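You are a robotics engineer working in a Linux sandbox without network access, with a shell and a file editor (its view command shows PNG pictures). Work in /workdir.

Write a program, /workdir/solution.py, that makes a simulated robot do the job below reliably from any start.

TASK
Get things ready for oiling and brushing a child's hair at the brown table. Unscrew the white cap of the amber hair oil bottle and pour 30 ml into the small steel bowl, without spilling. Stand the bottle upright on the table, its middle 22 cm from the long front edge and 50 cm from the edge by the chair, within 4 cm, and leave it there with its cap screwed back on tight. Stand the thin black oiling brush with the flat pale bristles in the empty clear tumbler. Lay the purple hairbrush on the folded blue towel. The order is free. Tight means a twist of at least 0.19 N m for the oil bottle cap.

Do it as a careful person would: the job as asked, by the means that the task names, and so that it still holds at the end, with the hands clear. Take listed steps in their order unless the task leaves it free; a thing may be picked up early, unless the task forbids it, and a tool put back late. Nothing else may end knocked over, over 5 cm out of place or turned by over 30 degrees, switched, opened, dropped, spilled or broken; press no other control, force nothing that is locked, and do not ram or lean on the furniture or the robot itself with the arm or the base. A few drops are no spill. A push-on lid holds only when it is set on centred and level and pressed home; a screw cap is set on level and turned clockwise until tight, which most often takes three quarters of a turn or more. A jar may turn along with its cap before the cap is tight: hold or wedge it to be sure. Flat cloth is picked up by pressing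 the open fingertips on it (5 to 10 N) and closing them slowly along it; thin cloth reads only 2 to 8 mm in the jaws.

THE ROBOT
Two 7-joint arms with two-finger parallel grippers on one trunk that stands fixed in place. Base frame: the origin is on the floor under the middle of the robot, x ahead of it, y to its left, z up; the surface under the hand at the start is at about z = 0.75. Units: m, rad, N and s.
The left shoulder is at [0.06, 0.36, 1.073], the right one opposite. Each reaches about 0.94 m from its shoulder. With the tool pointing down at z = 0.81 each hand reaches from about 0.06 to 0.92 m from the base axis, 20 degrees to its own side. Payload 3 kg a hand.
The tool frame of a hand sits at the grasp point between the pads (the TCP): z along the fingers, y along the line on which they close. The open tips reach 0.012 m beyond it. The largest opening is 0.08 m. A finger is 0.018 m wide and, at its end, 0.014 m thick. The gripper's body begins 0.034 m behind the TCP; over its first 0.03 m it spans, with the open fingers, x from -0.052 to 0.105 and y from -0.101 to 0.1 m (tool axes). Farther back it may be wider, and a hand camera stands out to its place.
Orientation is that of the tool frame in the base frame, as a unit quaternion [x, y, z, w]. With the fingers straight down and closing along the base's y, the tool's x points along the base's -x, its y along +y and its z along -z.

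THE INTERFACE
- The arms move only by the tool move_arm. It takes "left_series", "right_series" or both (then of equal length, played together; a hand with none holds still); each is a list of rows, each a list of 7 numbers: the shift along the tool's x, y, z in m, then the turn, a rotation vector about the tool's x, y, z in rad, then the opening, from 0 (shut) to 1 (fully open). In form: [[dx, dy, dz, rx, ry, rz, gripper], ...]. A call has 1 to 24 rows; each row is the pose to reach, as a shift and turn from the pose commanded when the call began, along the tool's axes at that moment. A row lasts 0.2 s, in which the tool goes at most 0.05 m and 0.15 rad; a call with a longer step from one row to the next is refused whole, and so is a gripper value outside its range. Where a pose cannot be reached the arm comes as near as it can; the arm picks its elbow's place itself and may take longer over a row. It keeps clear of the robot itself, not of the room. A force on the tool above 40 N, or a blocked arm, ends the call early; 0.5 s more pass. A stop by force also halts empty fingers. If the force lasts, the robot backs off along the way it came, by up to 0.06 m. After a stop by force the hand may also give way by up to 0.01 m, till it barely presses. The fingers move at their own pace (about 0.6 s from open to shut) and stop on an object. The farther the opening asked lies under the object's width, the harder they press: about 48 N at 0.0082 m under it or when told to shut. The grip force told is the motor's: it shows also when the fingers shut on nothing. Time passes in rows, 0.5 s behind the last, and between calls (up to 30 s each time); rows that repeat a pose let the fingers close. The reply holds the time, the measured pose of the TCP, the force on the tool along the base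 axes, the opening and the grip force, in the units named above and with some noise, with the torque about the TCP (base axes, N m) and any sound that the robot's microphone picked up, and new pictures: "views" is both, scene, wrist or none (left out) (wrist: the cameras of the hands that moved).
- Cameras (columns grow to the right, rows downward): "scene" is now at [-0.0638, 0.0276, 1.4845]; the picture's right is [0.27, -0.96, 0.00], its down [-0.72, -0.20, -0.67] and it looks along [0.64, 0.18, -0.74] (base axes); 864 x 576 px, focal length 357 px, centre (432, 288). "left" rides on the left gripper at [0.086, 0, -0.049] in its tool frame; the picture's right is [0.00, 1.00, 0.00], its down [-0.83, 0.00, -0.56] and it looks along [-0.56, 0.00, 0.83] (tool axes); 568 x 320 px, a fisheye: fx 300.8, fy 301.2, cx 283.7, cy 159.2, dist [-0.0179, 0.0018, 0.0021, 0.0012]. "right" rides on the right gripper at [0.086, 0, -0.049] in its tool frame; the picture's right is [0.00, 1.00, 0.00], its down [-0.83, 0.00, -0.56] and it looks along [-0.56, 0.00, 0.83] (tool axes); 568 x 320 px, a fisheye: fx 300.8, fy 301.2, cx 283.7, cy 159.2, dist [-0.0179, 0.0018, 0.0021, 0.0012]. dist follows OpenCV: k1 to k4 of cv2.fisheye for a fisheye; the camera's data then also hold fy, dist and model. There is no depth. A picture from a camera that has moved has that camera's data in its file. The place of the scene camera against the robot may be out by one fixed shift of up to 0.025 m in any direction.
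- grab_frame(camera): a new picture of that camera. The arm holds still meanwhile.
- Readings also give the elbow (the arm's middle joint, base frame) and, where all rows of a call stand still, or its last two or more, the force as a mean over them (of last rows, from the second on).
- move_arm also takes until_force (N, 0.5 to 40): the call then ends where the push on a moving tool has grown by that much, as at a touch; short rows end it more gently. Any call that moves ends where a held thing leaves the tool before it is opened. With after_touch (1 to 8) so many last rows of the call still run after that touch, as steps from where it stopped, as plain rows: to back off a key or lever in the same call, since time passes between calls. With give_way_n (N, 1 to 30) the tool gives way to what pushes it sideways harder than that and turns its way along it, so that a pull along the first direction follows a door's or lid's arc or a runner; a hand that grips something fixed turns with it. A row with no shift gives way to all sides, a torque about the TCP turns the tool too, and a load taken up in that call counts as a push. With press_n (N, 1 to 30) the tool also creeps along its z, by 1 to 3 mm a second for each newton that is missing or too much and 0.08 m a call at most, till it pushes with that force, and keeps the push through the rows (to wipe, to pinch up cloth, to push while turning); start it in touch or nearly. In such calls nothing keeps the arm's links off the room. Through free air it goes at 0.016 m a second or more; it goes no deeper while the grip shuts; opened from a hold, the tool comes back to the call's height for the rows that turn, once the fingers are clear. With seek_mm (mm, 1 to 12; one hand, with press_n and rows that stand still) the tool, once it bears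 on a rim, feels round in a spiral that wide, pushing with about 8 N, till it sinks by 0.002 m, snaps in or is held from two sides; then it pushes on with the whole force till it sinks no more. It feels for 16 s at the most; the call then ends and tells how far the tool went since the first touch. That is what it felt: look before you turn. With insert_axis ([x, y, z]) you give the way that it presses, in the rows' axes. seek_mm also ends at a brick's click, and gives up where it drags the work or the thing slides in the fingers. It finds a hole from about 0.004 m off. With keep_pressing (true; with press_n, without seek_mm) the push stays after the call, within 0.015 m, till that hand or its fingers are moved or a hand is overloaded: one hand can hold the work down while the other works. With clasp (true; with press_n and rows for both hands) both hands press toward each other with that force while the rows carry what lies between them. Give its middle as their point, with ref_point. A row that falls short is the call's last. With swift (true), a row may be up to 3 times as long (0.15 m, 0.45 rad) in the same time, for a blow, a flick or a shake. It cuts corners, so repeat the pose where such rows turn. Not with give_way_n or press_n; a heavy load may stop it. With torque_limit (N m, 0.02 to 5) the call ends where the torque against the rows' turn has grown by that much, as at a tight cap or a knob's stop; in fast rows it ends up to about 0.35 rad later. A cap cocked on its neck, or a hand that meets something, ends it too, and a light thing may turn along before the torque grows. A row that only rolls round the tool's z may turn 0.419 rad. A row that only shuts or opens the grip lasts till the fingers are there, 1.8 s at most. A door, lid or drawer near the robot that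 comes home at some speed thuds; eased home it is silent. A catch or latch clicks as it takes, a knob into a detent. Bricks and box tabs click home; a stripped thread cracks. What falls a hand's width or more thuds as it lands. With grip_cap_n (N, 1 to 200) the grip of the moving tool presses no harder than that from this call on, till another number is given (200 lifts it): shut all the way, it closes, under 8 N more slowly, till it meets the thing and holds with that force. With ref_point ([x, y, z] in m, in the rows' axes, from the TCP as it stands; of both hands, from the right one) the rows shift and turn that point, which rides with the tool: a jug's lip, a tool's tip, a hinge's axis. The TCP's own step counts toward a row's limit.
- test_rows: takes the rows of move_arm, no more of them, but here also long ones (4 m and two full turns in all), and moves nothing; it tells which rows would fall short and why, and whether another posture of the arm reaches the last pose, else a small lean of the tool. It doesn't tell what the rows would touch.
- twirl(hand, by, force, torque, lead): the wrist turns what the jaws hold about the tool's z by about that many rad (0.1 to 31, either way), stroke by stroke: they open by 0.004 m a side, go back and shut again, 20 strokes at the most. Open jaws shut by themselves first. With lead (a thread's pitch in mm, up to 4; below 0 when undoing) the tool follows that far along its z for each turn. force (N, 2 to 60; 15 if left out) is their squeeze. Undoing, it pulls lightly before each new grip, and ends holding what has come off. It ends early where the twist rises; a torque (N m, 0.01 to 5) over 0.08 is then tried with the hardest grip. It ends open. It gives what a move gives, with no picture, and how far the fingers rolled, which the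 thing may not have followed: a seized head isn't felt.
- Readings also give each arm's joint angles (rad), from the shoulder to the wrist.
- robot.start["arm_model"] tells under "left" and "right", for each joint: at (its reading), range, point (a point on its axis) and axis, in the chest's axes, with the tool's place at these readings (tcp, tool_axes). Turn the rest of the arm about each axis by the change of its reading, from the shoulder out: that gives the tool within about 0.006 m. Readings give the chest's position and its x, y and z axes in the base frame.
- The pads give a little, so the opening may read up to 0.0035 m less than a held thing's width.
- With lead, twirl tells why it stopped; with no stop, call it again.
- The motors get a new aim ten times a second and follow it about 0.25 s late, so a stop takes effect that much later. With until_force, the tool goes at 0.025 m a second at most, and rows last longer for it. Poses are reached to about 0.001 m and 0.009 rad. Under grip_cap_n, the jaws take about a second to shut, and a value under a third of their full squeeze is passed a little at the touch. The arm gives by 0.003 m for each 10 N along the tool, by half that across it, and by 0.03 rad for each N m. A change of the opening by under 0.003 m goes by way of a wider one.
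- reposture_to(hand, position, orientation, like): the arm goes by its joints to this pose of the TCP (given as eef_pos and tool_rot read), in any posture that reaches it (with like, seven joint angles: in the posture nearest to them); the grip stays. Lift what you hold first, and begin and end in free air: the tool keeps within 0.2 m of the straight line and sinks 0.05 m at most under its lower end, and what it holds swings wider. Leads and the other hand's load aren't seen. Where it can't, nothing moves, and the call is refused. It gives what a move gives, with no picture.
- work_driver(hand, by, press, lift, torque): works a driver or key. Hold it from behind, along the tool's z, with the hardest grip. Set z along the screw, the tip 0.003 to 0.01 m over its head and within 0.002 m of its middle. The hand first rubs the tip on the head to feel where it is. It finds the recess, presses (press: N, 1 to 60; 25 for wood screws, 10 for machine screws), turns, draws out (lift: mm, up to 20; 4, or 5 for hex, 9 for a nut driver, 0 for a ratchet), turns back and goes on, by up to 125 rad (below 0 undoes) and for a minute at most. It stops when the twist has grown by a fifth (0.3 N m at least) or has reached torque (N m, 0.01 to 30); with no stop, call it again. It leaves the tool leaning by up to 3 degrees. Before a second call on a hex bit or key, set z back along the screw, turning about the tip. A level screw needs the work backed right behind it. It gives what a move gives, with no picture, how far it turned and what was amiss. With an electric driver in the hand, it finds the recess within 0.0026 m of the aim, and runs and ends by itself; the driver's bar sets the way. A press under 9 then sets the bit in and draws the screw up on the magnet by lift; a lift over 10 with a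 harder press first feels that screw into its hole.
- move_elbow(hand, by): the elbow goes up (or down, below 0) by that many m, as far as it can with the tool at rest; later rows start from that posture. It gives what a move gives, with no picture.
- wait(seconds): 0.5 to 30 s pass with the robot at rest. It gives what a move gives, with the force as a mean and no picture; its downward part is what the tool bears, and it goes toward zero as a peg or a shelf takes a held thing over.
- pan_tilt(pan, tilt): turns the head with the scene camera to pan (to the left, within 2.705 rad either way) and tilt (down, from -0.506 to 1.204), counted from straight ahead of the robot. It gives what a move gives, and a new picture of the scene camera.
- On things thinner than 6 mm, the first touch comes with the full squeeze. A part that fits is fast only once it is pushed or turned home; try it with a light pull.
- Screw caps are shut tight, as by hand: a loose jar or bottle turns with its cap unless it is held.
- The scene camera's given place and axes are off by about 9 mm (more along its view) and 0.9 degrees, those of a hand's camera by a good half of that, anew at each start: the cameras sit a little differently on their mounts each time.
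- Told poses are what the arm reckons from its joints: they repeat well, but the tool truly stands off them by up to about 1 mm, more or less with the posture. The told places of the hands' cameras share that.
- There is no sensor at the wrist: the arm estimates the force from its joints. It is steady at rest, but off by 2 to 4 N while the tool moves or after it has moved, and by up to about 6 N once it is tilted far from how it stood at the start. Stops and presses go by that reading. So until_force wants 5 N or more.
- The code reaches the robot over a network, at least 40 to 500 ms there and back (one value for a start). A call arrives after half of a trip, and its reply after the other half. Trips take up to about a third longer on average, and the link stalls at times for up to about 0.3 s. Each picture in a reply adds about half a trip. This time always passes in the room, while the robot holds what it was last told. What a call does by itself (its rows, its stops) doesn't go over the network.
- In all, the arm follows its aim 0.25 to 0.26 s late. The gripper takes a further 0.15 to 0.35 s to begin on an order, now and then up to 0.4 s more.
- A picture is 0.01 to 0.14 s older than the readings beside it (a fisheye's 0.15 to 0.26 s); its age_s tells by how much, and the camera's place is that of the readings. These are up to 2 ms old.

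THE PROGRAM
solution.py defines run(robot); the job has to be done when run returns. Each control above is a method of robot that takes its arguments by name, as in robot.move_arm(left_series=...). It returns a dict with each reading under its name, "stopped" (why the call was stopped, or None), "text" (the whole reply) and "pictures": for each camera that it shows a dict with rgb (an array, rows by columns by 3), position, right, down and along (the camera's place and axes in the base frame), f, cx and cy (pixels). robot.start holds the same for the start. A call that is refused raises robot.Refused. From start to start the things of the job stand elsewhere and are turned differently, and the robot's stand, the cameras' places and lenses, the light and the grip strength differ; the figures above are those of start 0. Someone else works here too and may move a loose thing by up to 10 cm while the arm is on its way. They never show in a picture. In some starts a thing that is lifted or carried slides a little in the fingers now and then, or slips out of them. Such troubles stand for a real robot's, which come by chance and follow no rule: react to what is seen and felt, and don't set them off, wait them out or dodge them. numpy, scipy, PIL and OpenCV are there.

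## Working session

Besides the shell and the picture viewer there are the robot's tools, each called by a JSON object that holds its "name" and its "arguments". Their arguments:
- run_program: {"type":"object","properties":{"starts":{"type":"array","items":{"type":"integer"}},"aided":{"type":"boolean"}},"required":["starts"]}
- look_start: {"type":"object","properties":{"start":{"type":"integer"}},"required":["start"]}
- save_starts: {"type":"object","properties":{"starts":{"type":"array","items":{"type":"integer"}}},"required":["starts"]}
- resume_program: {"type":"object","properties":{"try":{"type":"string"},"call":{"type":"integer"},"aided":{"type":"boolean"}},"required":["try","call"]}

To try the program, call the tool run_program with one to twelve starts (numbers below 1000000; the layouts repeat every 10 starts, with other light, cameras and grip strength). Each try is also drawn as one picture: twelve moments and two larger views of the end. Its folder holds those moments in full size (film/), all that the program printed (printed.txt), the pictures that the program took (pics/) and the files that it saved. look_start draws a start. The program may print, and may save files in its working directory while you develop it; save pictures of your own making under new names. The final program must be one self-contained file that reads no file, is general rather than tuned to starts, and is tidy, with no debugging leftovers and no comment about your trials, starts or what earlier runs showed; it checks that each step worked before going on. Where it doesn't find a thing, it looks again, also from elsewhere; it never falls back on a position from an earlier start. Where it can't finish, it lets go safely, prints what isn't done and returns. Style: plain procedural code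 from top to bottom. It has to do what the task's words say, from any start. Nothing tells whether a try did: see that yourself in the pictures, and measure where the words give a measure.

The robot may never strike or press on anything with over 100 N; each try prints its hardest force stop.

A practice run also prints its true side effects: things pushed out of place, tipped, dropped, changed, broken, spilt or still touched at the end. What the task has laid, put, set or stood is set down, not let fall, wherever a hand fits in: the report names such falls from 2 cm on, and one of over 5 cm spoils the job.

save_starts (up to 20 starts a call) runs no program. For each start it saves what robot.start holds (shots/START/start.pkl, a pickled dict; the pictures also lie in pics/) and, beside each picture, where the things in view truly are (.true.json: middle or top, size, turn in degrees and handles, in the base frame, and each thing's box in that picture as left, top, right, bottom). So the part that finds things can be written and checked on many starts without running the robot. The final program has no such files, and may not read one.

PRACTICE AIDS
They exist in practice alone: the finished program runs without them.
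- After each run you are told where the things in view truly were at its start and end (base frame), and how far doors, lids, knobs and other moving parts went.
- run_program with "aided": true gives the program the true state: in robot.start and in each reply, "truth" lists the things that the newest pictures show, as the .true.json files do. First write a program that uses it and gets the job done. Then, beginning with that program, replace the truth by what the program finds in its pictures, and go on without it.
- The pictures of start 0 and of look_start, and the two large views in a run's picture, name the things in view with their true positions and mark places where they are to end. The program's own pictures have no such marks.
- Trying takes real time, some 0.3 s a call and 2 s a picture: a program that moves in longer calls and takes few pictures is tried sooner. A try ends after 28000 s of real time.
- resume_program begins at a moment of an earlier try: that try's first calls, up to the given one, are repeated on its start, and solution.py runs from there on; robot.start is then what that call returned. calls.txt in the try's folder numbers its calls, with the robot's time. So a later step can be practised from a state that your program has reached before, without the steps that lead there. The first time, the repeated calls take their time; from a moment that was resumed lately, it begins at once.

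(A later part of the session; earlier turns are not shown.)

View /workdir/v/a.png

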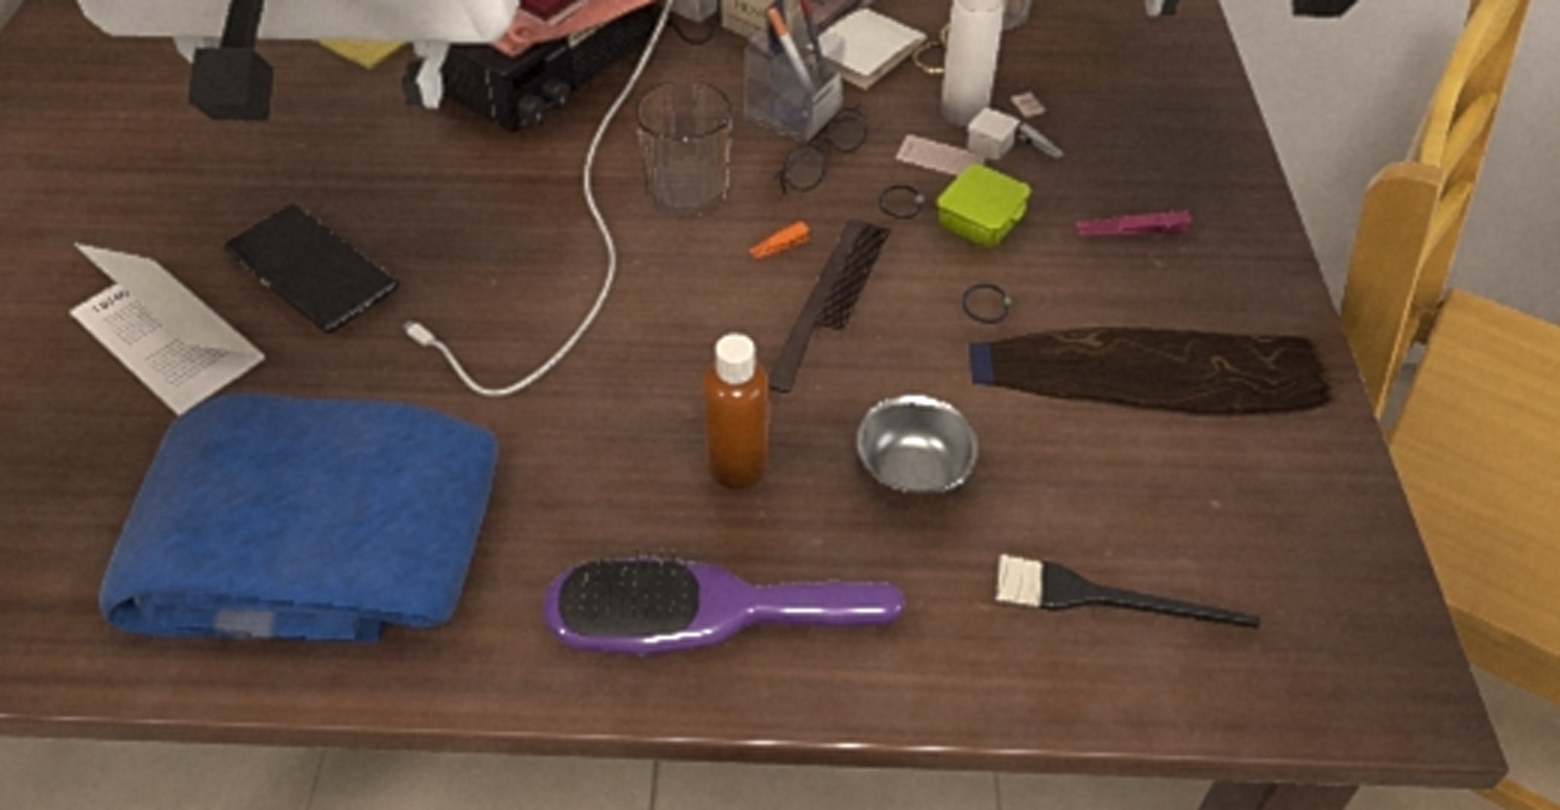

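View /workdir/v/b.png

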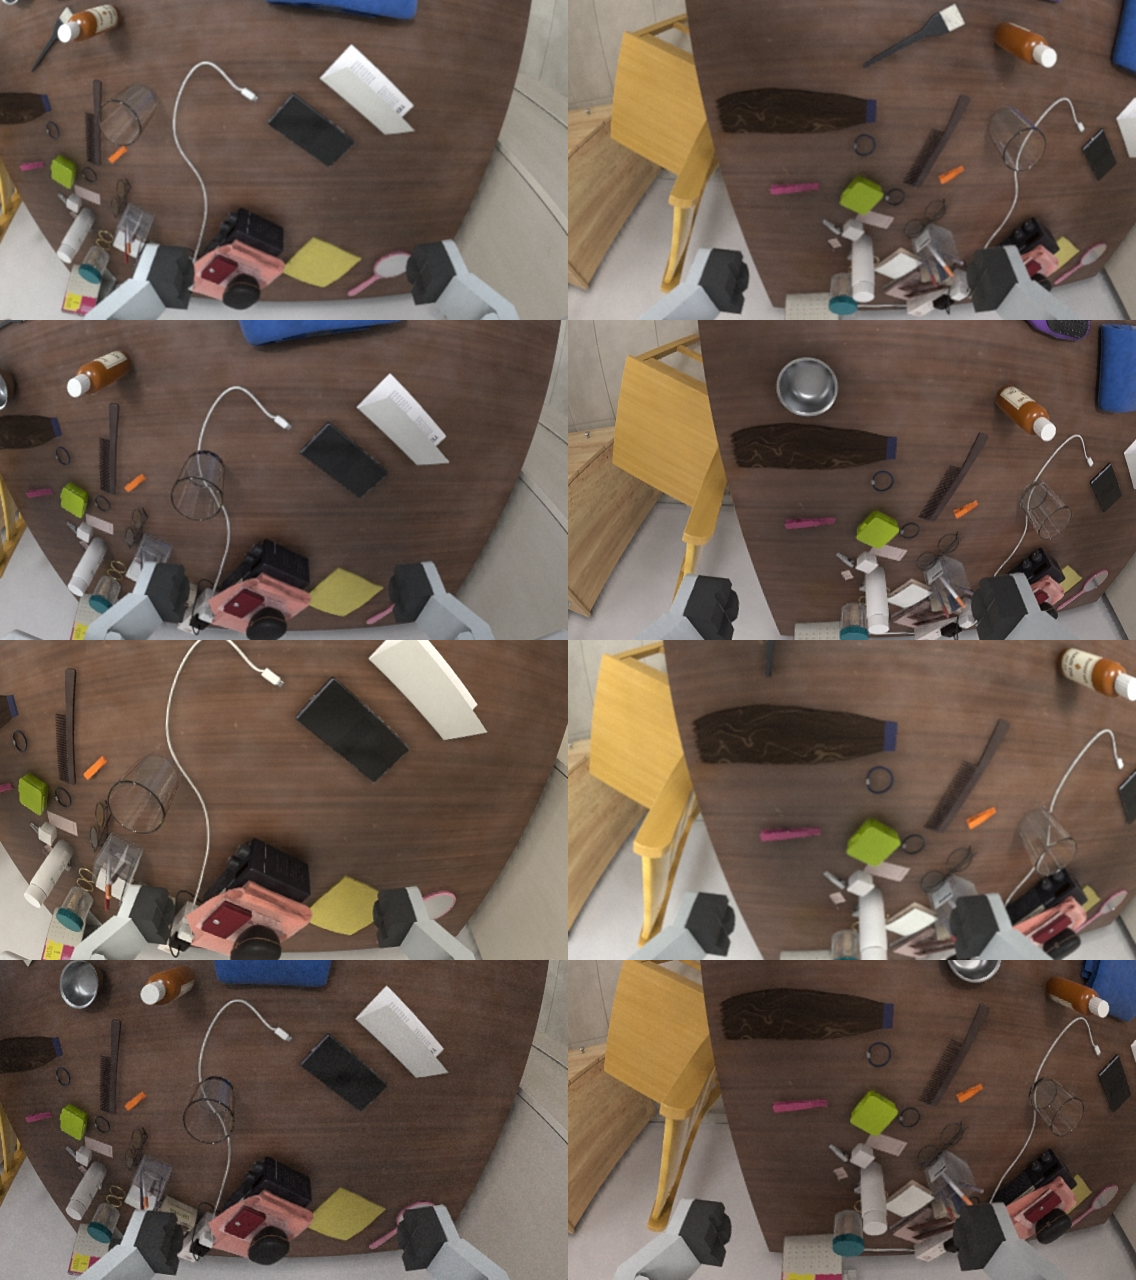

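```bash
cd /workdir; cat > kin.py <<'E'
import numpy as np, pickle
from scipy.spatial.transform import Rotation as Rot
S=pickle.load(open('/workdir/shots/0/start.pkl','rb'))
def mk(S,h):
    m=S['arm_model'][h]
    c=np.array(S['chest position'])
    return dict(at=np.array(m['at']),rng=np.array(m['range']),pt=np.array(m['point'])+c,ax=np.array(m['axis'])/np.linalg.norm(m['axis'],axis=1)[:,None],tcp=np.array(m['tcp'])+c,R=Rot.from_matrix(np.array(m['tool_axes']).T).as_matrix())
M={h:mk(S,h) for h in('left','right')}
def rodr(a,t):
    K=np.array([[0,-a[2],a[1]],[a[2],0,-a[0]],[-a[1],a[0],0]])
    return np.eye(3)+np.sin(t)*K+(1-np.cos(t))*K@K
def fk(h,q):
    m=M[h];R=np.eye(3);t=np.zeros(3);P=[];A=[]
    for i in range(7):
        p=R@m['pt'][i]+t;a=R@m['ax'][i];P.append(p);A.append(a)
        Ri=rodr(a,q[i]-m['at'][i]);R=Ri@R;t=Ri@(t-p)+p
    return R@m['tcp']+t,R@m['R'],np.array(P),np.array(A)
def ik(h,p,R,q0,it=150,null=0.05):
    m=M[h];q=np.array(q0,float);mid=m['rng'].mean(1);half=np.diff(m['rng'],axis=1)[:,0]/2
    for k in range(it):
        x,Rx,P,A=fk(h,q)
        e=np.r_[p-x,0.3*Rot.from_matrix(R@Rx.T).as_rotvec()]
        J=np.vstack([np.cross(A,x-P).T,0.3*A.T])
        Ji=J.T@np.linalg.inv(J@J.T+1e-4*np.eye(6))
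        dq=Ji@e
        if k<it-10:
            u=(q-mid)/half
            dq+=(np.eye(7)-Ji@J)@(-null*(u**5*4+0.1*u))
        dq*=min(1,0.3/(np.abs(dq).max()+1e-9))
        q=np.clip(q+dq,m['rng'][:,0],m['rng'][:,1])
    return q,np.linalg.norm(e),np.minimum(q-m['rng'][:,0],m['rng'][:,1]-q).min()
def tool(az,pitch):
    z=np.array([np.cos(az)*np.cos(pitch),np.sin(az)*np.cos(pitch),-np.sin(pitch)])
    x=np.array([np.cos(az)*np.sin(pitch),np.sin(az)*np.sin(pitch),np.cos(pitch)])
    return np.c_[x,np.cross(z,x),z]
if __name__=='__main__':
    np.set_printoptions(precision=2,suppress=True,linewidth=200)
    rng=np.random.default_rng(0)
    for h,azs in (('left',[0,-30,-60,-90,-120]),('right',[0,30,60,90,120])):
      for az in azs:
        for z in (0.81,):
            sols=[]
            for t in range(12):
                q0=M[h]['at']+rng.normal(size=7)*np.array([.5,.4,.5,.3,1.5,.8,1.5])
                q,e,mg=ik(h,np.array([0.53,0.03,z]),tool(np.radians(az),0.0),q0)
                if e<1e-3 and not any(np.abs(q-s[0]).max()<0.4 for s in sols): sols.append((q,mg))
            for q,mg in sorted(sols,key=lambda s:-s[1]):
                _,_,P,_=fk(h,q)
                print(h,az,z,q,round(mg,2),'elbow',P[3],'wrist',P[5])
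E
python3 kin.py
```

```text
left 0 0.81 [ 1.35  0.78 -0.44  2.24 -2.09  1.22  0.01] 0.77 elbow [0.15 0.1  1.25] wrist [0.32 0.03 0.9 ]
left 0 0.81 [-0.57  1.66  1.    2.34  2.76  1.86 -1.23] 0.06 elbow [0.36 0.47 1.  ] wrist [0.32 0.11 0.84]
left -30 0.81 [ 1.79  1.12 -0.87  2.35 -2.55  1.17  0.67] 0.31 elbow [0.06 0.05 1.16] wrist [0.32 0.09 0.88]
left -30 0.81 [-0.68  1.35  0.95  2.37  2.61  1.25 -0.95] 0.25 elbow [0.35 0.51 1.09] wrist [0.39 0.2  0.86]
left -60 0.81 [-0.54  1.03  0.83  2.26  2.16  0.96 -0.33] 0.7 elbow [0.35 0.46 1.19] wrist [0.45 0.22 0.89]
left -60 0.81 [-1.29 -1.55  2.17  2.38 -2.74  1.65  1.15] 0.12 elbow [0.04 0.04 1.03] wrist [0.36 0.17 0.85]
left -60 0.81 [ 1.82  1.51 -0.97  2.38 -2.77  1.67  1.12] 0.09 elbow [0.05 0.03 1.05] wrist [0.36 0.17 0.85]
left -60 0.81 [-2.02 -0.82  2.54  2.38  2.81  1.69  0.41] 0.05 elbow [0.22 0.13 1.24] wrist [0.4  0.19 0.89]
left -90 0.81 [0.08 0.78 0.19 2.09 1.75 1.39 0.25] 0.94 elbow [0.34 0.32 1.24] wrist [0.51 0.24 0.9 ]
left -90 0.81 [-0.31  0.91  0.59  2.08  1.54  1.11  0.23] 0.82 elbow [0.35 0.41 1.21] wrist [0.51 0.24 0.9 ]
left -90 0.81 [ 2.36 -1.38 -2.08  2.13  1.    0.58  0.4 ] 0.35 elbow [0.34 0.53 1.09] wrist [0.5  0.24 0.89]
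left -120 0.81 [0.15 0.95 0.1  1.72 1.26 1.64 0.48] 0.78 elbow [0.36 0.31 1.19] wrist [0.6  0.23 0.89]
left -120 0.81 [-2.17 -1.27  2.25  1.73  2.01  2.32  0.51] 0.45 elbow [0.29 0.13 1.12] wrist [0.6  0.23 0.89]
right 0 0.81 [ 1.38  0.83 -0.42  2.1  -2.    1.19 -0.1 ] 0.87 elbow [ 0.15 -0.09  1.23] wrist [0.32 0.02 0.9 ]
right 0 0.81 [-1.2  -1.27  2.14  2.06 -1.63  0.63  0.04] 0.45 elbow [ 0.01 -0.04  1.12] wrist [0.32 0.03 0.9 ]
right 0 0.81 [-0.4   1.71  1.06  2.2   2.82  1.89 -1.24] 0.01 elbow [ 0.37 -0.41  0.99] wrist [ 0.32 -0.05  0.84]
right 30 0.81 [ 1.76  1.08 -0.84  2.22 -2.52  1.09  0.55] 0.35 elbow [ 0.06 -0.05  1.17] wrist [ 0.33 -0.03  0.89]
right 30 0.81 [-0.54  1.42  0.98  2.26  2.69  1.29 -1.  ] 0.18 elbow [ 0.37 -0.46  1.07] wrist [ 0.39 -0.14  0.86]
right 60 0.81 [-0.43  1.1   0.86  2.17  2.27  0.93 -0.41] 0.59 elbow [ 0.36 -0.43  1.17] wrist [ 0.46 -0.17  0.89]
right 60 0.81 [ 1.86  1.47 -0.99  2.27 -2.79  1.52  1.07] 0.07 elbow [ 0.03 -0.03  1.06] wrist [ 0.36 -0.11  0.85]
right 90 0.81 [-0.03  0.87  0.43  2.01  1.74  1.19  0.23] 0.86 elbow [ 0.35 -0.33  1.22] wrist [ 0.51 -0.18  0.9 ]
right 90 0.81 [ 2.5  -1.43 -2.05  2.04  1.1   0.52  0.33] 0.3 elbow [ 0.36 -0.49  1.08] wrist [ 0.5  -0.18  0.89]
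right 120 0.81 [0.13 1.   0.25 1.66 1.25 1.51 0.54] 0.73 elbow [ 0.36 -0.3   1.18] wrist [ 0.59 -0.17  0.89]
```

```bash
cd /workdir; cat > base.py <<'E'
import numpy as np, cv2, pickle
from scipy.spatial.transform import Rotation as Rot
np.set_printoptions(precision=4,suppress=True,linewidth=200)
NOW={}
GRIP={'left':1.0,'right':1.0}
LOG=[]
def note(r):
    NOW.update(r); return r
def pose(h):
    return np.array(NOW[h+'_eef_pos']),Rot.from_quat(NOW[h+'_tool_rot']).as_matrix()
def tool(az,pitch):
    z=np.array([np.cos(az)*np.cos(pitch),np.sin(az)*np.cos(pitch),-np.sin(pitch)])
    x=np.array([np.cos(az)*np.sin(pitch),np.sin(az)*np.sin(pitch),np.cos(pitch)])
    return np.c_[x,np.cross(z,x),z]
def down(az): return tool(az,np.pi/2)
def rows_to(h,p,R,n,grip):
    p0,R0=pose(h)
    d=R0.T@(np.array(p)-p0); w=Rot.from_matrix(R0.T@R).as_rotvec()
    return [[*map(float,d*s),*map(float,w*s),float(grip)] for s in np.linspace(0,1,n+1)[1:]]
def go(robot,h,p=None,R=None,grip=None,step=0.045,turn=0.14,hold=0,**kw):
    if grip is not None: GRIP[h]=grip
    p0,R0=pose(h)
    p=p0 if p is None else np.array(p); R=R0 if R is None else R
    while True:
        p0,R0=pose(h)
        n=max(1,int(np.ceil(max(np.linalg.norm(p-p0)/step,Rot.from_matrix(R0.T@R).magnitude()/turn))))
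        rows=rows_to(h,p,R,n,GRIP[h]); rows+=[rows[-1]]*hold
        last=len(rows)<=24
        k=dict(kw)
        if not last: k.pop('views',None)
        r=note(robot.move_arm(**{h+'_series':rows[:24]},**k))
        if r['stopped']: print('STOP',h,r['stopped'])
        if last or r['stopped']: break
    p1,R1=pose(h)
    e=np.linalg.norm(p1-p),Rot.from_matrix(R1.T@R).magnitude()
    if e[0]>0.004 or e[1]>0.02: print('off',h,np.round(e,4))
    return r
def thing(r,name):
    for t in r['truth']:
        if t['name']==name: return t
def brief(r):
    print('\n'.join(l for l in r['text'].split('\n') if not l.startswith(('chest','head'))))
E
cat > exp1.py <<'E'
def run(robot):
    note(robot.start)
    print(robot.start.keys()); print(robot.start['truth'])
    b=np.array(thing(robot.start,'oil bottle cap')['centre'])
    go(robot,'right',[0.5,-0.2,1.0],tool(np.pi/2,np.pi/2))
    r=go(robot,'right',[0.5,-0.1,1.0],tool(np.pi/2,0),views='both')
    brief(r)
    r=go(robot,'left',[0.5,0.2,1.1],down(np.pi/2))
    r=go(robot,'left',[0.5,0.15,1.1],down(np.pi/2),views='both')
    brief(r)
    for dz in (0.10,0.09,0.08,0.07,0.06,0.05):
        rows=rows_to('left',[0.5,-0.1,1.0+dz],down(np.pi/2),8,1)
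        print(dz,robot.test_rows(left_series=rows)['text'])
    r=go(robot,'left',[0.5,0.1,1.2],down(np.pi/2))
    r=go(robot,'left',[0.5,-0.1,1.2],down(np.pi/2))
    r=go(robot,'left',[0.5,-0.1,1.11],down(np.pi/2),views='both')
    brief(r)
    r=go(robot,'left',[0.5,-0.1,1.06],down(np.pi/2),views='both',until_force=6)
    brief(r)
    r=note(robot.pan_tilt(pan=-0.2,tilt=0.6))
    brief(r)
    print(r.keys())
E
cat base.py exp1.py > solution.py
```

```text
(no output)
```

{"name": "run_program", "arguments": {"starts": [4], "aided": true}}

```text
start 4: the program ran to its end; ended at 23 s after 15 calls; force stops 0; side effects: none; picture: runs/003_start4/film.png
truly, at the start (base frame, m): hair oil bottle middle [0.507, 0.04, 0.811], turned 70.0 degrees; steel oil bowl middle [0.506, -0.086, 0.769], turned -77.0 degrees; table front strip top [0.428, 0.19, 0.75], turned -90.0 degrees; oiling brush middle [0.407, -0.222, 0.754], turned 80.0 degrees; tumbler middle [0.803, 0.098, 0.796], turned -66.0 degrees; hairbrush middle [0.39, 0.043, 0.77], turned 92.0 degrees; folded hand towel middle [0.44, 0.33, 0.777], turned -90.0 degrees; oil bottle cap middle [0.507, 0.04, 0.869], turned 70.0 degrees; hair piece middle [0.61, -0.275, 0.753], its own corners [[0.591, -0.135, 0.753], [0.571, -0.375, 0.753], [0.643, -0.415, 0.753], [0.629, -0.135, 0.753]], 100% lying open; hair band middle [0.675, -0.153, 0.752]; pin box lid middle [0.778, -0.158, 0.774], turned to -0.0 degrees (shut 0.0, open 115.0); section clip jaw middle [0.77, -0.29, 0.758], turned to -0.0 degrees (shut 0.0, open 26.0); section clip middle [0.77, -0.285, 0.751], turned -86.0 degrees; talc bottle cap middle [0.922, -0.153, 0.889], turned -36.0 degrees; pin box middle [0.778, -0.157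, 0.76], turned -34.0 degrees; charging plug middle [0.624, 0.295, 0.753], turned 141.0 degrees
truly, at the end (base frame, m): hair oil bottle middle [0.507, 0.04, 0.811], turned 70.0 degrees; steel oil bowl middle [0.506, -0.086, 0.769], turned -77.0 degrees; table front strip top [0.428, 0.19, 0.75], turned -90.0 degrees; oiling brush middle [0.407, -0.222, 0.754], turned 80.0 degrees; tumbler middle [0.803, 0.098, 0.796], turned -66.0 degrees; hairbrush middle [0.39, 0.043, 0.77], turned 92.0 degrees; folded hand towel middle [0.44, 0.33, 0.777], turned -90.0 degrees; oil bottle cap middle [0.507, 0.04, 0.869], turned 70.0 degrees; hair band middle [0.675, -0.153, 0.752]; dressing comb middle [0.67, -0.028, 0.752], turned -20.0 degrees; hair piece middle [0.61, -0.275, 0.753], its own corners [[0.591, -0.135, 0.753], [0.571, -0.375, 0.753], [0.643, -0.415, 0.753], [0.629, -0.135, 0.753]], 100% lying open; orange hair clip jaw middle [0.739, 0.013, 0.758], turned to -0.0 degrees (shut 0.0, open 26.0); pin box lid middle [0.778, -0.158, 0.774], turned to -0.0 degrees (shut 0.0, open 115.0); orange hair clip middle [0.738, 0.015, 0.751], turned -61.0 degrees; pin box middle [0.778, -0.157, 0.76], turned -34.0 degrees; hair band middle [0.795, -0.089, 0.752]
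truly, parts that move: pin box lid turns from 0 (shut) to 115 (open) degrees: -0 at the start, -0 to -0 on the way, -0 at the end; section clip jaw turns from 0 (shut) to 26 (open) degrees: -0 at the start, -0 to -0 on the way, -0 at the end; orange hair clip jaw turns from 0 (shut) to 26 (open) degrees: -0 at the start, -0 to -0 on the way, -0 at the end
 in reach
0.09 every row is in reach
0.08 every row is in reach
0.07 every row is in reach
0.06 every row is in reach
0.05 every row is in reach
clock: 17.6
left_eef_pos: [0.4989, -0.1003, 1.1107]
left_tool_rot: [0.71, 0.704, 0.002, 0.002]
left_ft_force: [-0.1, -2.1, 1.9]
left_moment: [0.14, -0.07, 0.04]
left_opening: 0.08
left_grasp_force: 0.1
left_joint angles: [0.572, 0.255, 0.269, 1.644, -0.075, 1.25, -0.723]
left_elbow: [0.1801, 0.257, 1.3589]
right_eef_pos: [0.4996, -0.0998, 1.0001]
right_tool_rot: [-0.499, -0.498, -0.499, 0.504]
right_ft_force: [-1.4, 0.2, -1.4]
right_moment: [-0.14, 0.37, 0.03]
right_opening: 0.08
right_grasp_force: 0.1
right_joint angles: [0.147, 0.185, -0.017, 2.44, 1.688, 1.517, 0.518]
right_elbow: [0.1982, -0.3411, 1.3681]
left joints allow a turn about the tool's z of: [2.967, -2.793]
clock: 20.8
left_eef_pos: [0.5003, -0.1005, 1.0593]
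left_tool_rot: [0.708, 0.707, 0.0, 0.0]
left_ft_force: [-2.6, -1.1, 1.4]
left_moment: [0.05, -0.23, 0.09]
left_opening: 0.08
left_grasp_force: 0.1
left_joint angles: [0.569, 0.288, 0.267, 1.728, -0.084, 1.136, -0.71]
left_elbow: [0.1882, 0.2521, 1.353]
right_eef_pos: [0.4997, -0.0999, 1.0]
right_tool_rot: [-0.499, -0.498, -0.499, 0.504]
right_ft_force: [-2.6, -0.6, -0.5]
right_moment: [-0.1, 0.35, -0.19]
right_opening: 0.08
right_grasp_force: 0.0
right_joint angles: [0.147, 0.185, -0.017, 2.44, 1.688, 1.517, 0.52]
right_elbow: [0.1982, -0.3411, 1.3681]
left joints allow a turn about the tool's z of: [2.967, -2.793]
clock: 22.5
left_eef_pos: [0.5002, -0.1005, 1.0595]
left_tool_rot: [0.708, 0.707, 0.0, 0.0]
left_ft_force: [-2.2, -1.1, 1.7]
left_moment: [0.1, -0.14, 0.03]
left_opening: 0.08
left_grasp_force: 0.0
left_joint angles: [0.569, 0.288, 0.267, 1.728, -0.084, 1.136, -0.71]
left_elbow: [0.1882, 0.2521, 1.353]
right_eef_pos: [0.4998, -0.0999, 1.0]
right_tool_rot: [-0.499, -0.497, -0.5, 0.504]
right_ft_force: [-1.3, -0.3, -1.8]
right_moment: [0.04, 0.36, -0.06]
right_opening: 0.08
right_grasp_force: 0.0
right_joint angles: [0.147, 0.185, -0.017, 2.44, 1.688, 1.517, 0.52]
right_elbow: [0.1982, -0.3411, 1.3681]
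dict_keys(['stopped', 'text', 'clock', 'left_eef_pos', 'left_tool_rot', 'left_ft_force', 'left_moment', 'left_opening', 'left_grasp_force', 'left_joint angles', 'left_elbow', 'right_eef_pos', 'right_tool_rot', 'right_ft_force', 'right_moment', 'right_opening', 'right_grasp_force', 'right_joint angles', 'right_elbow', 'chest position', 'chest axes', 'head pan, tilt', 'truth', 'pictures'])
```

```bash
cd /workdir; ls runs/003_start4 runs/003_start4/*/; head -c 3000 runs/003_start4/printed.txt | tail -c 1500; cat runs/003_start4/calls.txt | cut -c1-200
```

```text
runs/003_start4:
calls.txt
film
film.png
pics
printed.txt
solution.py

runs/003_start4/film/:
00_0s.png
01_6s.png
02_6s.png
03_11s.png
04_16s.png
05_16s.png
06_18s.png
07_18s.png
08_21s.png
09_23s.png
10_23s.png
11_23s.png

runs/003_start4/pics/:
000_left.json
000_left.png
000_right.json
000_right.png
000_scene.json
000_scene.png
002_right.json
002_right.png
002_scene.json
002_scene.png
004_left.json
004_left.png
004_scene.json
004_scene.png
014_left.json
014_left.png
014_scene.json
014_scene.png
015_left.json
015_left.png
015_scene.json
015_scene.png
016_scene.json
016_scene.png
ilt': 0, 'foot_top_z': [0.858, 0.88]}, {'name': 'hair piece', 'centre': [0.61, -0.275, 0.753], 'corners': [[0.643, -0.415, 0.753], [0.629, -0.135, 0.753], [0.591, -0.135, 0.753], [0.583, -0.415, 0.753]], 'top_z': 0.753, 'own_corners': [[0.591, -0.135, 0.753], [0.571, -0.375, 0.753], [0.643, -0.415, 0.753], [0.629, -0.135, 0.753]], 'lies_open': 1.0}, {'name': 'hair band', 'centre': [0.675, -0.153, 0.752], 'corners': [[0.691, -0.165, 0.752], [0.688, -0.14, 0.752], [0.662, -0.14, 0.752], [0.659, -0.165, 0.752]], 'top_z': 0.752}, {'name': 'pin box lid', 'centre': [0.778, -0.158, 0.774], 'handles': [[0.76, -0.185, 0.772]], 'moves': 'turns',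 'axis': [-0.83, 0.55, 0.0], 'pivot': [0.795, -0.132, 0.77], 'now': -0.0, 'shut_open': [0.0, 115.0]}, {'name': 'section clip jaw', 'centre': [0.77, -0.29, 0.758], 'handles': [[0.773, -0.329, 0.762]], 'moves': 'turns', 'axis': [1.0, 0.07, 0.0], 'pivot': [0.771, -0.304, 0.757], 'now': -0.0, 'shut_open': [0.0, 26.0]}, {'name': 'section clip', 'centre': [0.77, -0.285, 0.751], 'size': [0.095, 0.014, 0.002], 'yaw': -86.0, 'tilt': 0, 'foot_top_z': [0.75, 0.752]}, {'name': 'talc bottle cap', 'centre': [0.922, -0.153, 0.889], 'size': [0.042, 0.041, 0.024], 'yaw': -36.0, 'tilt': 0, 'foot_top_z': [0.877, 0.902]}, {'name': 'pin box', 'centre': [0.778, -0.157, 0.76], 'size': [0.063, 0.057, 0.02], 'yaw': -34.0, 'tilt': 0, 'foot_top_z': [0.75, 0.77]}, {'name': 'charging plug', 'centre': [0.624, 0.295, 0.753], 'size': [0.011, 0.006, 0.022], 'yaw': 141.0, 'tilt'1 3.1 s move_arm
2 6.3 s move_arm
3 9.9 s move_arm
4 11.1 s move_arm
5 11.7 s test_rows
6 12.0 s test_rows
7 12.3 s test_rows
8 12.6 s test_rows
9 12.9 s test_rows
10 13.2 s test_rows
11 14.6 s move_arm
12 16.4 s move_arm
13 17.6 s move_arm
14 20.8 s move_arm
15 22.5 s pan_tilt
```

View /workdir/runs/003_start4/film.png

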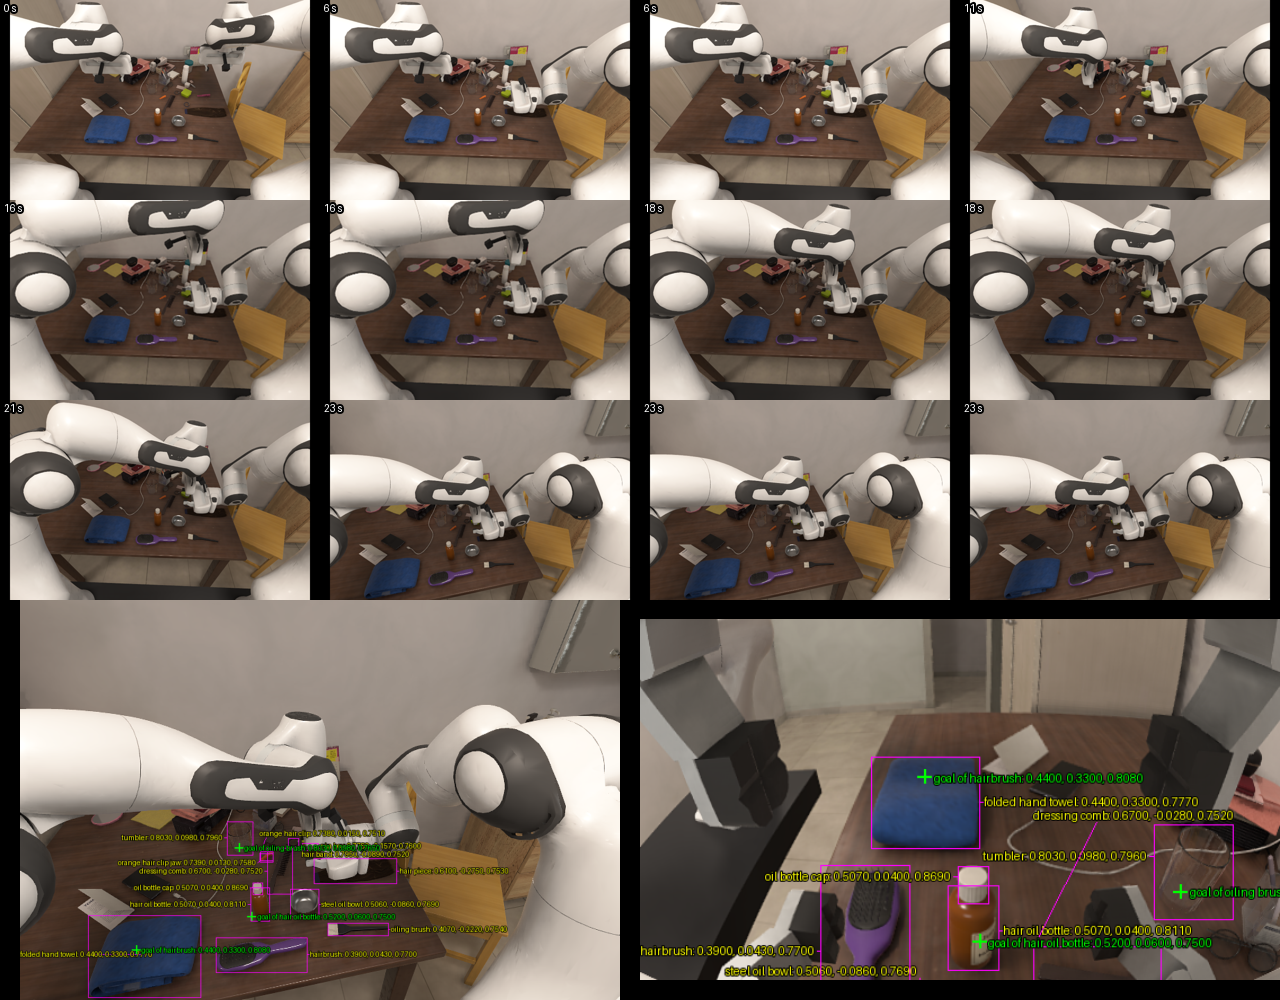

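```bash
cd /workdir; python3 -c "
import cv2,numpy as np
d='runs/003_start4/pics/'
a=cv2.resize(cv2.imread(d+'014_scene.png')[100:370,440:740],None,fx=2.5,fy=2.5,interpolation=cv2.INTER_CUBIC)
b=cv2.resize(cv2.imread(d+'015_scene.png')[100:370,440:740],None,fx=2.5,fy=2.5,interpolation=cv2.INTER_CUBIC)
c=np.hstack([cv2.resize(cv2.imread(d+n),(750,423)) for n in ('004_left.png','014_left.png')])
cv2.imwrite('v/a.png',np.vstack([np.hstack([a,b]),c]))
"
```

```text
(no output)
```

View /workdir/v/a.png

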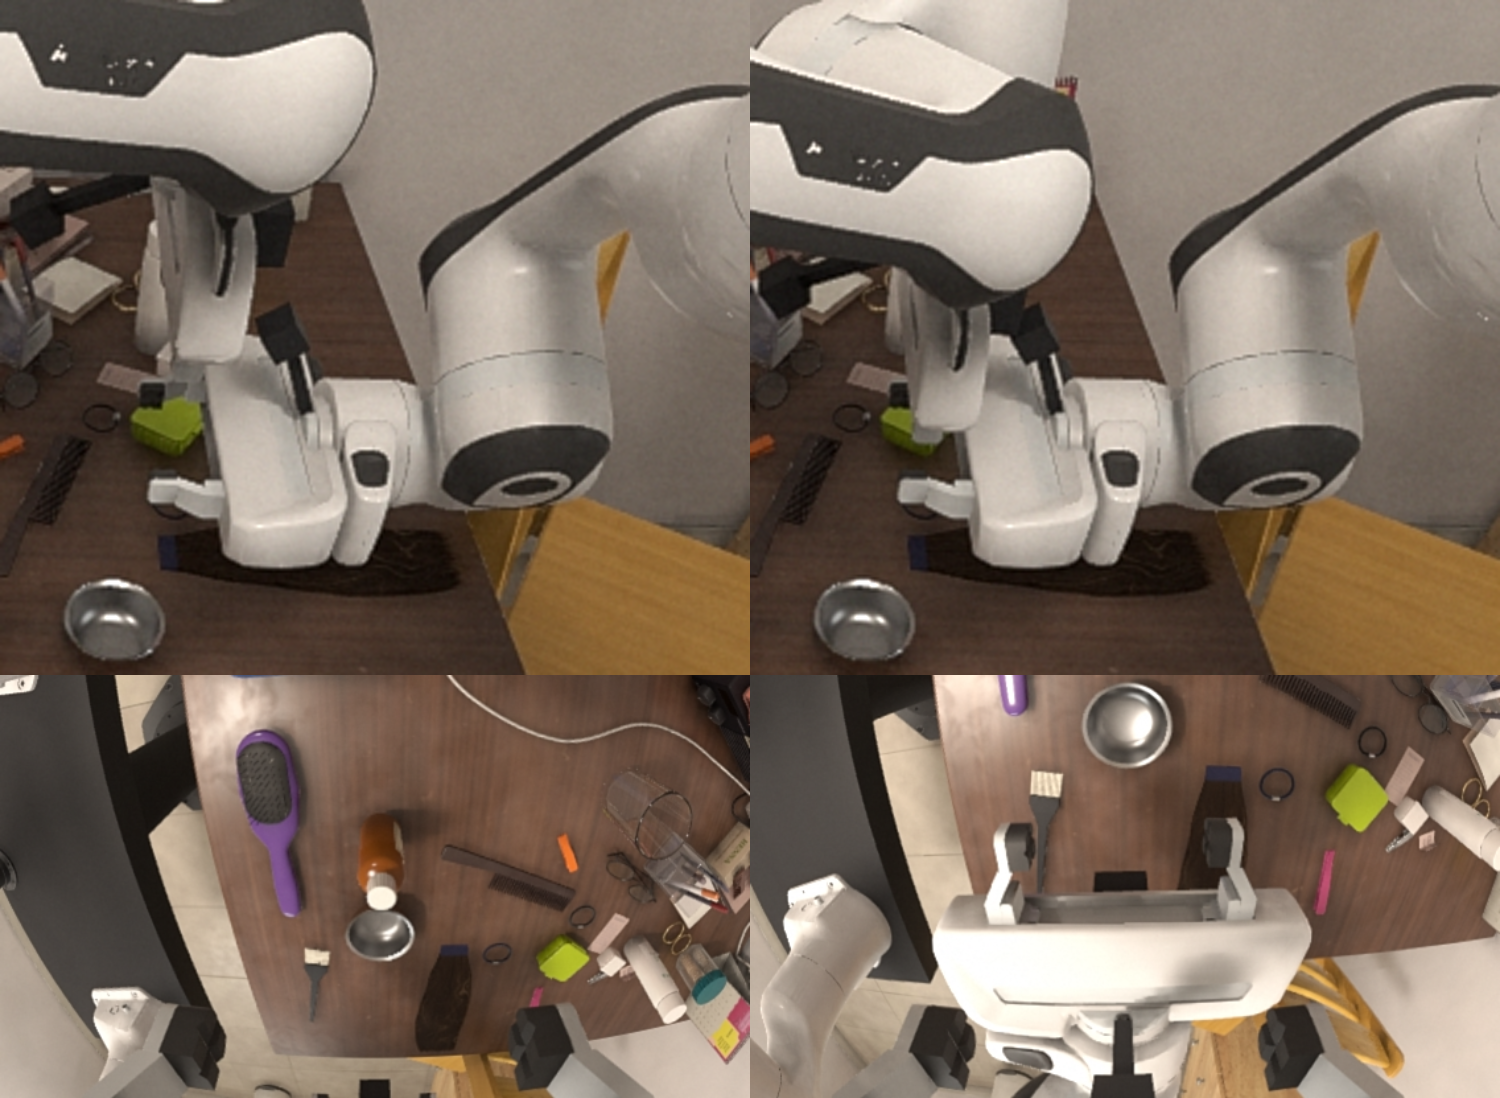

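```bash
cd /workdir; cat > exp2.py <<'E'
def show(r,tag):
    print(tag,'t',r['clock'],'stop',r['stopped'],'L',r['left_opening'],r['left_grasp_force'],r['left_ft_force'],r['left_moment'],'R',r['right_opening'],r['right_grasp_force'],r['right_ft_force'])
    ex=[l for l in r['text'].split('\n') if not l.startswith(('chest','head','left_','right_','clock','left joints','right joints'))]
    if ex: print('   ',ex)
    for t in r.get('truth',[]):
        if t['name'] in('hair oil bottle','oil bottle cap','steel oil bowl'): print('    ',{k:v for k,v in t.items() if k not in('size','box')})
def run(robot):
    note(robot.start)
    b=np.array(thing(robot.start,'oil bottle cap')['centre'])
    bowl=np.array(thing(robot.start,'steel oil bowl')['centre'])
    D=down(np.pi/2)
    go(robot,'left',[b[0],b[1],1.0],D)
    r=go(robot,'left',[b[0],b[1],0.92],D,views='both');show(r,'above')
    go(robot,'left',[b[0],b[1],0.873],D,step=0.02,grip=0.6)
    r=go(robot,'left',grip=0,hold=4,views='both');show(r,'grip')
    H=np.array([0.5,0.0,1.02])
    r=go(robot,'left',H,D,step=0.03,views='both');show(r,'lift')
    G=H-[0,0,0.123-0.04]
    Rh=tool(np.pi/2,0)
    go(robot,'right',[0.5,-0.22,1.05],down(np.pi/2))
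    go(robot,'right',G-[0,0.12,0],Rh)
    r=go(robot,'right',G-[0,0.08,0],Rh,views='both');show(r,'pre')
    go(robot,'right',G,Rh,step=0.02)
    r=go(robot,'right',grip=0,hold=4,views='both');show(r,'hold')
    r=note(robot.twirl(hand='left',by=-12,force=40,lead=-3));show(r,'twirl')
    r=go(robot,'left',grip=r['left_opening']<0.027 and 0 or 0,hold=1,views='both');show(r,'after')
    p,R=pose('left')
    r=go(robot,'left',p+[0,0,0.03],step=0.01,until_force=10,views='both');show(r,'up')
    r=note(robot.grab_frame(camera='right'));show(r,'neck')
    r=go(robot,'left',[0.5,0.15,1.08],D,views='both');show(r,'away')
E
cat base.py exp2.py > solution.py
```

```text
(no output)
```

{"name": "run_program", "arguments": {"starts": [4], "aided": true}}

```text
start 4: the program crashed; ended at 58 s after 14 calls; force stops 0; side effects: oil is still touched; oil/cap is still touched; picture: runs/004_start4/film.png
truly, at the start (base frame, m): hair oil bottle middle [0.507, 0.04, 0.811], turned 70.0 degrees; steel oil bowl middle [0.506, -0.086, 0.769], turned -77.0 degrees; table front strip top [0.428, 0.19, 0.75], turned -90.0 degrees; oiling brush middle [0.407, -0.222, 0.754], turned 80.0 degrees; tumbler middle [0.803, 0.098, 0.796], turned -66.0 degrees; hairbrush middle [0.39, 0.043, 0.77], turned 92.0 degrees; folded hand towel middle [0.44, 0.33, 0.777], turned -90.0 degrees; oil bottle cap middle [0.507, 0.04, 0.869], turned 70.0 degrees; hair piece middle [0.61, -0.275, 0.753], its own corners [[0.591, -0.135, 0.753], [0.571, -0.375, 0.753], [0.643, -0.415, 0.753], [0.629, -0.135, 0.753]], 100% lying open; hair band middle [0.675, -0.153, 0.752]; pin box lid middle [0.778, -0.158, 0.774], turned to -0.0 degrees (shut 0.0, open 115.0); section clip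 jaw middle [0.77, -0.29, 0.758], turned to -0.0 degrees (shut 0.0, open 26.0); section clip middle [0.77, -0.285, 0.751], turned -86.0 degrees; talc bottle cap middle [0.922, -0.153, 0.889], turned -36.0 degrees; pin box middle [0.778, -0.157, 0.76], turned -34.0 degrees; charging plug middle [0.624, 0.295, 0.753], turned 141.0 degrees
truly, at the end (base frame, m): hair oil bottle middle [0.5, 0.001, 0.959], turned 69.0 degrees; steel oil bowl middle [0.506, -0.086, 0.769], turned -77.0 degrees; table front strip top [0.428, 0.19, 0.75], turned -90.0 degrees; oiling brush middle [0.407, -0.222, 0.754], turned 80.0 degrees; tumbler middle [0.803, 0.098, 0.796], turned -66.0 degrees; hairbrush middle [0.39, 0.043, 0.77], turned 92.0 degrees; folded hand towel middle [0.44, 0.33, 0.777], turned -90.0 degrees; oil bottle cap middle [0.499, 0.001, 1.054], turned 41.0 degrees; dressing comb middle [0.67, -0.028, 0.752], turned -20.0 degrees; orange hair clip jaw middle [0.739, 0.013, 0.758], turned to -0.0 degrees (shut 0.0, open 26.0); orange hair clip middle [0.738, 0.015, 0.751], turned -61.0 degrees; hair piece middle [0.61, -0.275, 0.753], its own corners [[0.591, -0.135, 0.753], [0.571, -0.375, 0.753], [0.643, -0.415, 0.753], [0.629, -0.135, 0.753]], 100% lying open; pin box lid middle [0.778, -0.158, 0.774], turned to -0.0 degrees (shut 0.0, open 115.0); hair band middle [0.795, -0.089, 0.752]; pin box middle [0.778, -0.157, 0.76], turned -34.0 degrees; charging plug middle [0.624, 0.295, 0.753], turned 141.0 degrees
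truly, parts that move: pin box lid turns from 0 (shut) to 115 (open) degrees: -0 at the start, -0 to -0 on the way, -0 at the end; section clip jaw turns from 0 (shut) to 26 (open) degrees: -0 at the start, -0 to -0 on the way, -0 at the end; orange hair clip jaw turns from 0 (shut) to 26 (open) degrees: -0 at the start, -0 to -0 on the way, -0 at the end
 'tilt': 1, 'foot_top_z': [0.897, 1.02]}
     {'name': 'steel oil bowl', 'centre': [0.506, -0.086, 0.769], 'yaw': -77.0, 'tilt': 0, 'foot_top_z': [0.75, 0.788]}
     {'name': 'oil bottle cap', 'centre': [0.499, 0.0, 1.016], 'yaw': 69.0, 'tilt': 1, 'foot_top_z': [1.005, 1.027]}
twirl t 53.3 stop it has come off its thread and is still held L 0.0241 41.1 [-1.5, -1.7, 0.6] [0.08, -0.06, 0.02] R 0.0424 39.9 [-1.2, -0.2, -0.2]
    ['fingers rolled: -5.777', 'strokes: 4', 'stopped: it has come off its thread and is still held']
     {'name': 'hair oil bottle', 'centre': [0.5, 0.001, 0.959], 'yaw': 69.0, 'tilt': 0, 'foot_top_z': [0.898, 1.02]}
     {'name': 'steel oil bowl', 'centre': [0.506, -0.086, 0.769], 'yaw': -77.0, 'tilt': 0, 'foot_top_z': [0.75, 0.788]}
     {'name': 'oil bottle cap', 'centre': [0.499, 0.001, 1.024], 'yaw': 41.0, 'tilt': 1, 'foot_top_z': [1.014, 1.035]}
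after t 54.5 stop None L 0.0241 40.9 [-1.7, -1.8, 0.6] [0.08, -0.1, -0.02] R 0.0424 39.7 [-1.1, 0.1, -0.3]
     {'name': 'hair oil bottle', 'centre': [0.5, 0.001, 0.959], 'yaw': 69.0, 'tilt': 0, 'foot_top_z': [0.898, 1.02]}
     {'name': 'steel oil bowl', 'centre': [0.506, -0.086, 0.769], 'yaw': -77.0, 'tilt': 0, 'foot_top_z': [0.75, 0.788]}
     {'name': 'oil bottle cap', 'centre': [0.499, 0.001, 1.024], 'yaw': 41.0, 'tilt': 1, 'foot_top_z': [1.013, 1.035]}
up t 56.8 stop None L 0.0241 41.2 [-1.7, -2.5, -0.8] [0.26, -0.26, 0.02] R 0.0424 39.6 [-1.2, 1.1, -0.9]
     {'name': 'hair oil bottle', 'centre': [0.5, 0.001, 0.959], 'yaw': 69.0, 'tilt': 0, 'foot_top_z': [0.898, 1.02]}
     {'name': 'steel oil bowl', 'centre': [0.506, -0.086, 0.769], 'yaw': -77.0, 'tilt': 0, 'foot_top_z': [0.75, 0.788]}
     {'name': 'oil bottle cap', 'centre': [0.499, 0.001, 1.055], 'yaw': 41.0, 'tilt': 1, 'foot_top_z': [1.044, 1.066]}
Traceback (most recent call last):
  File "solution.py", line 71, in run
    r=note(robot.grab_frame(camera='right'));show(r,'neck')
                                             ~~~~^^^^^^^^^^
  File "solution.py", line 44, in show
    print(tag,'t',r['clock'],'stop',r['stopped'],'L',r['left_opening'],r['left_grasp_force'],r['left_ft_force'],r['left_moment'],'R',r['right_opening'],r['right_grasp_force'],r['right_ft_force'])
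                  ~^^^^^^^^^
KeyError: 'clock'
```

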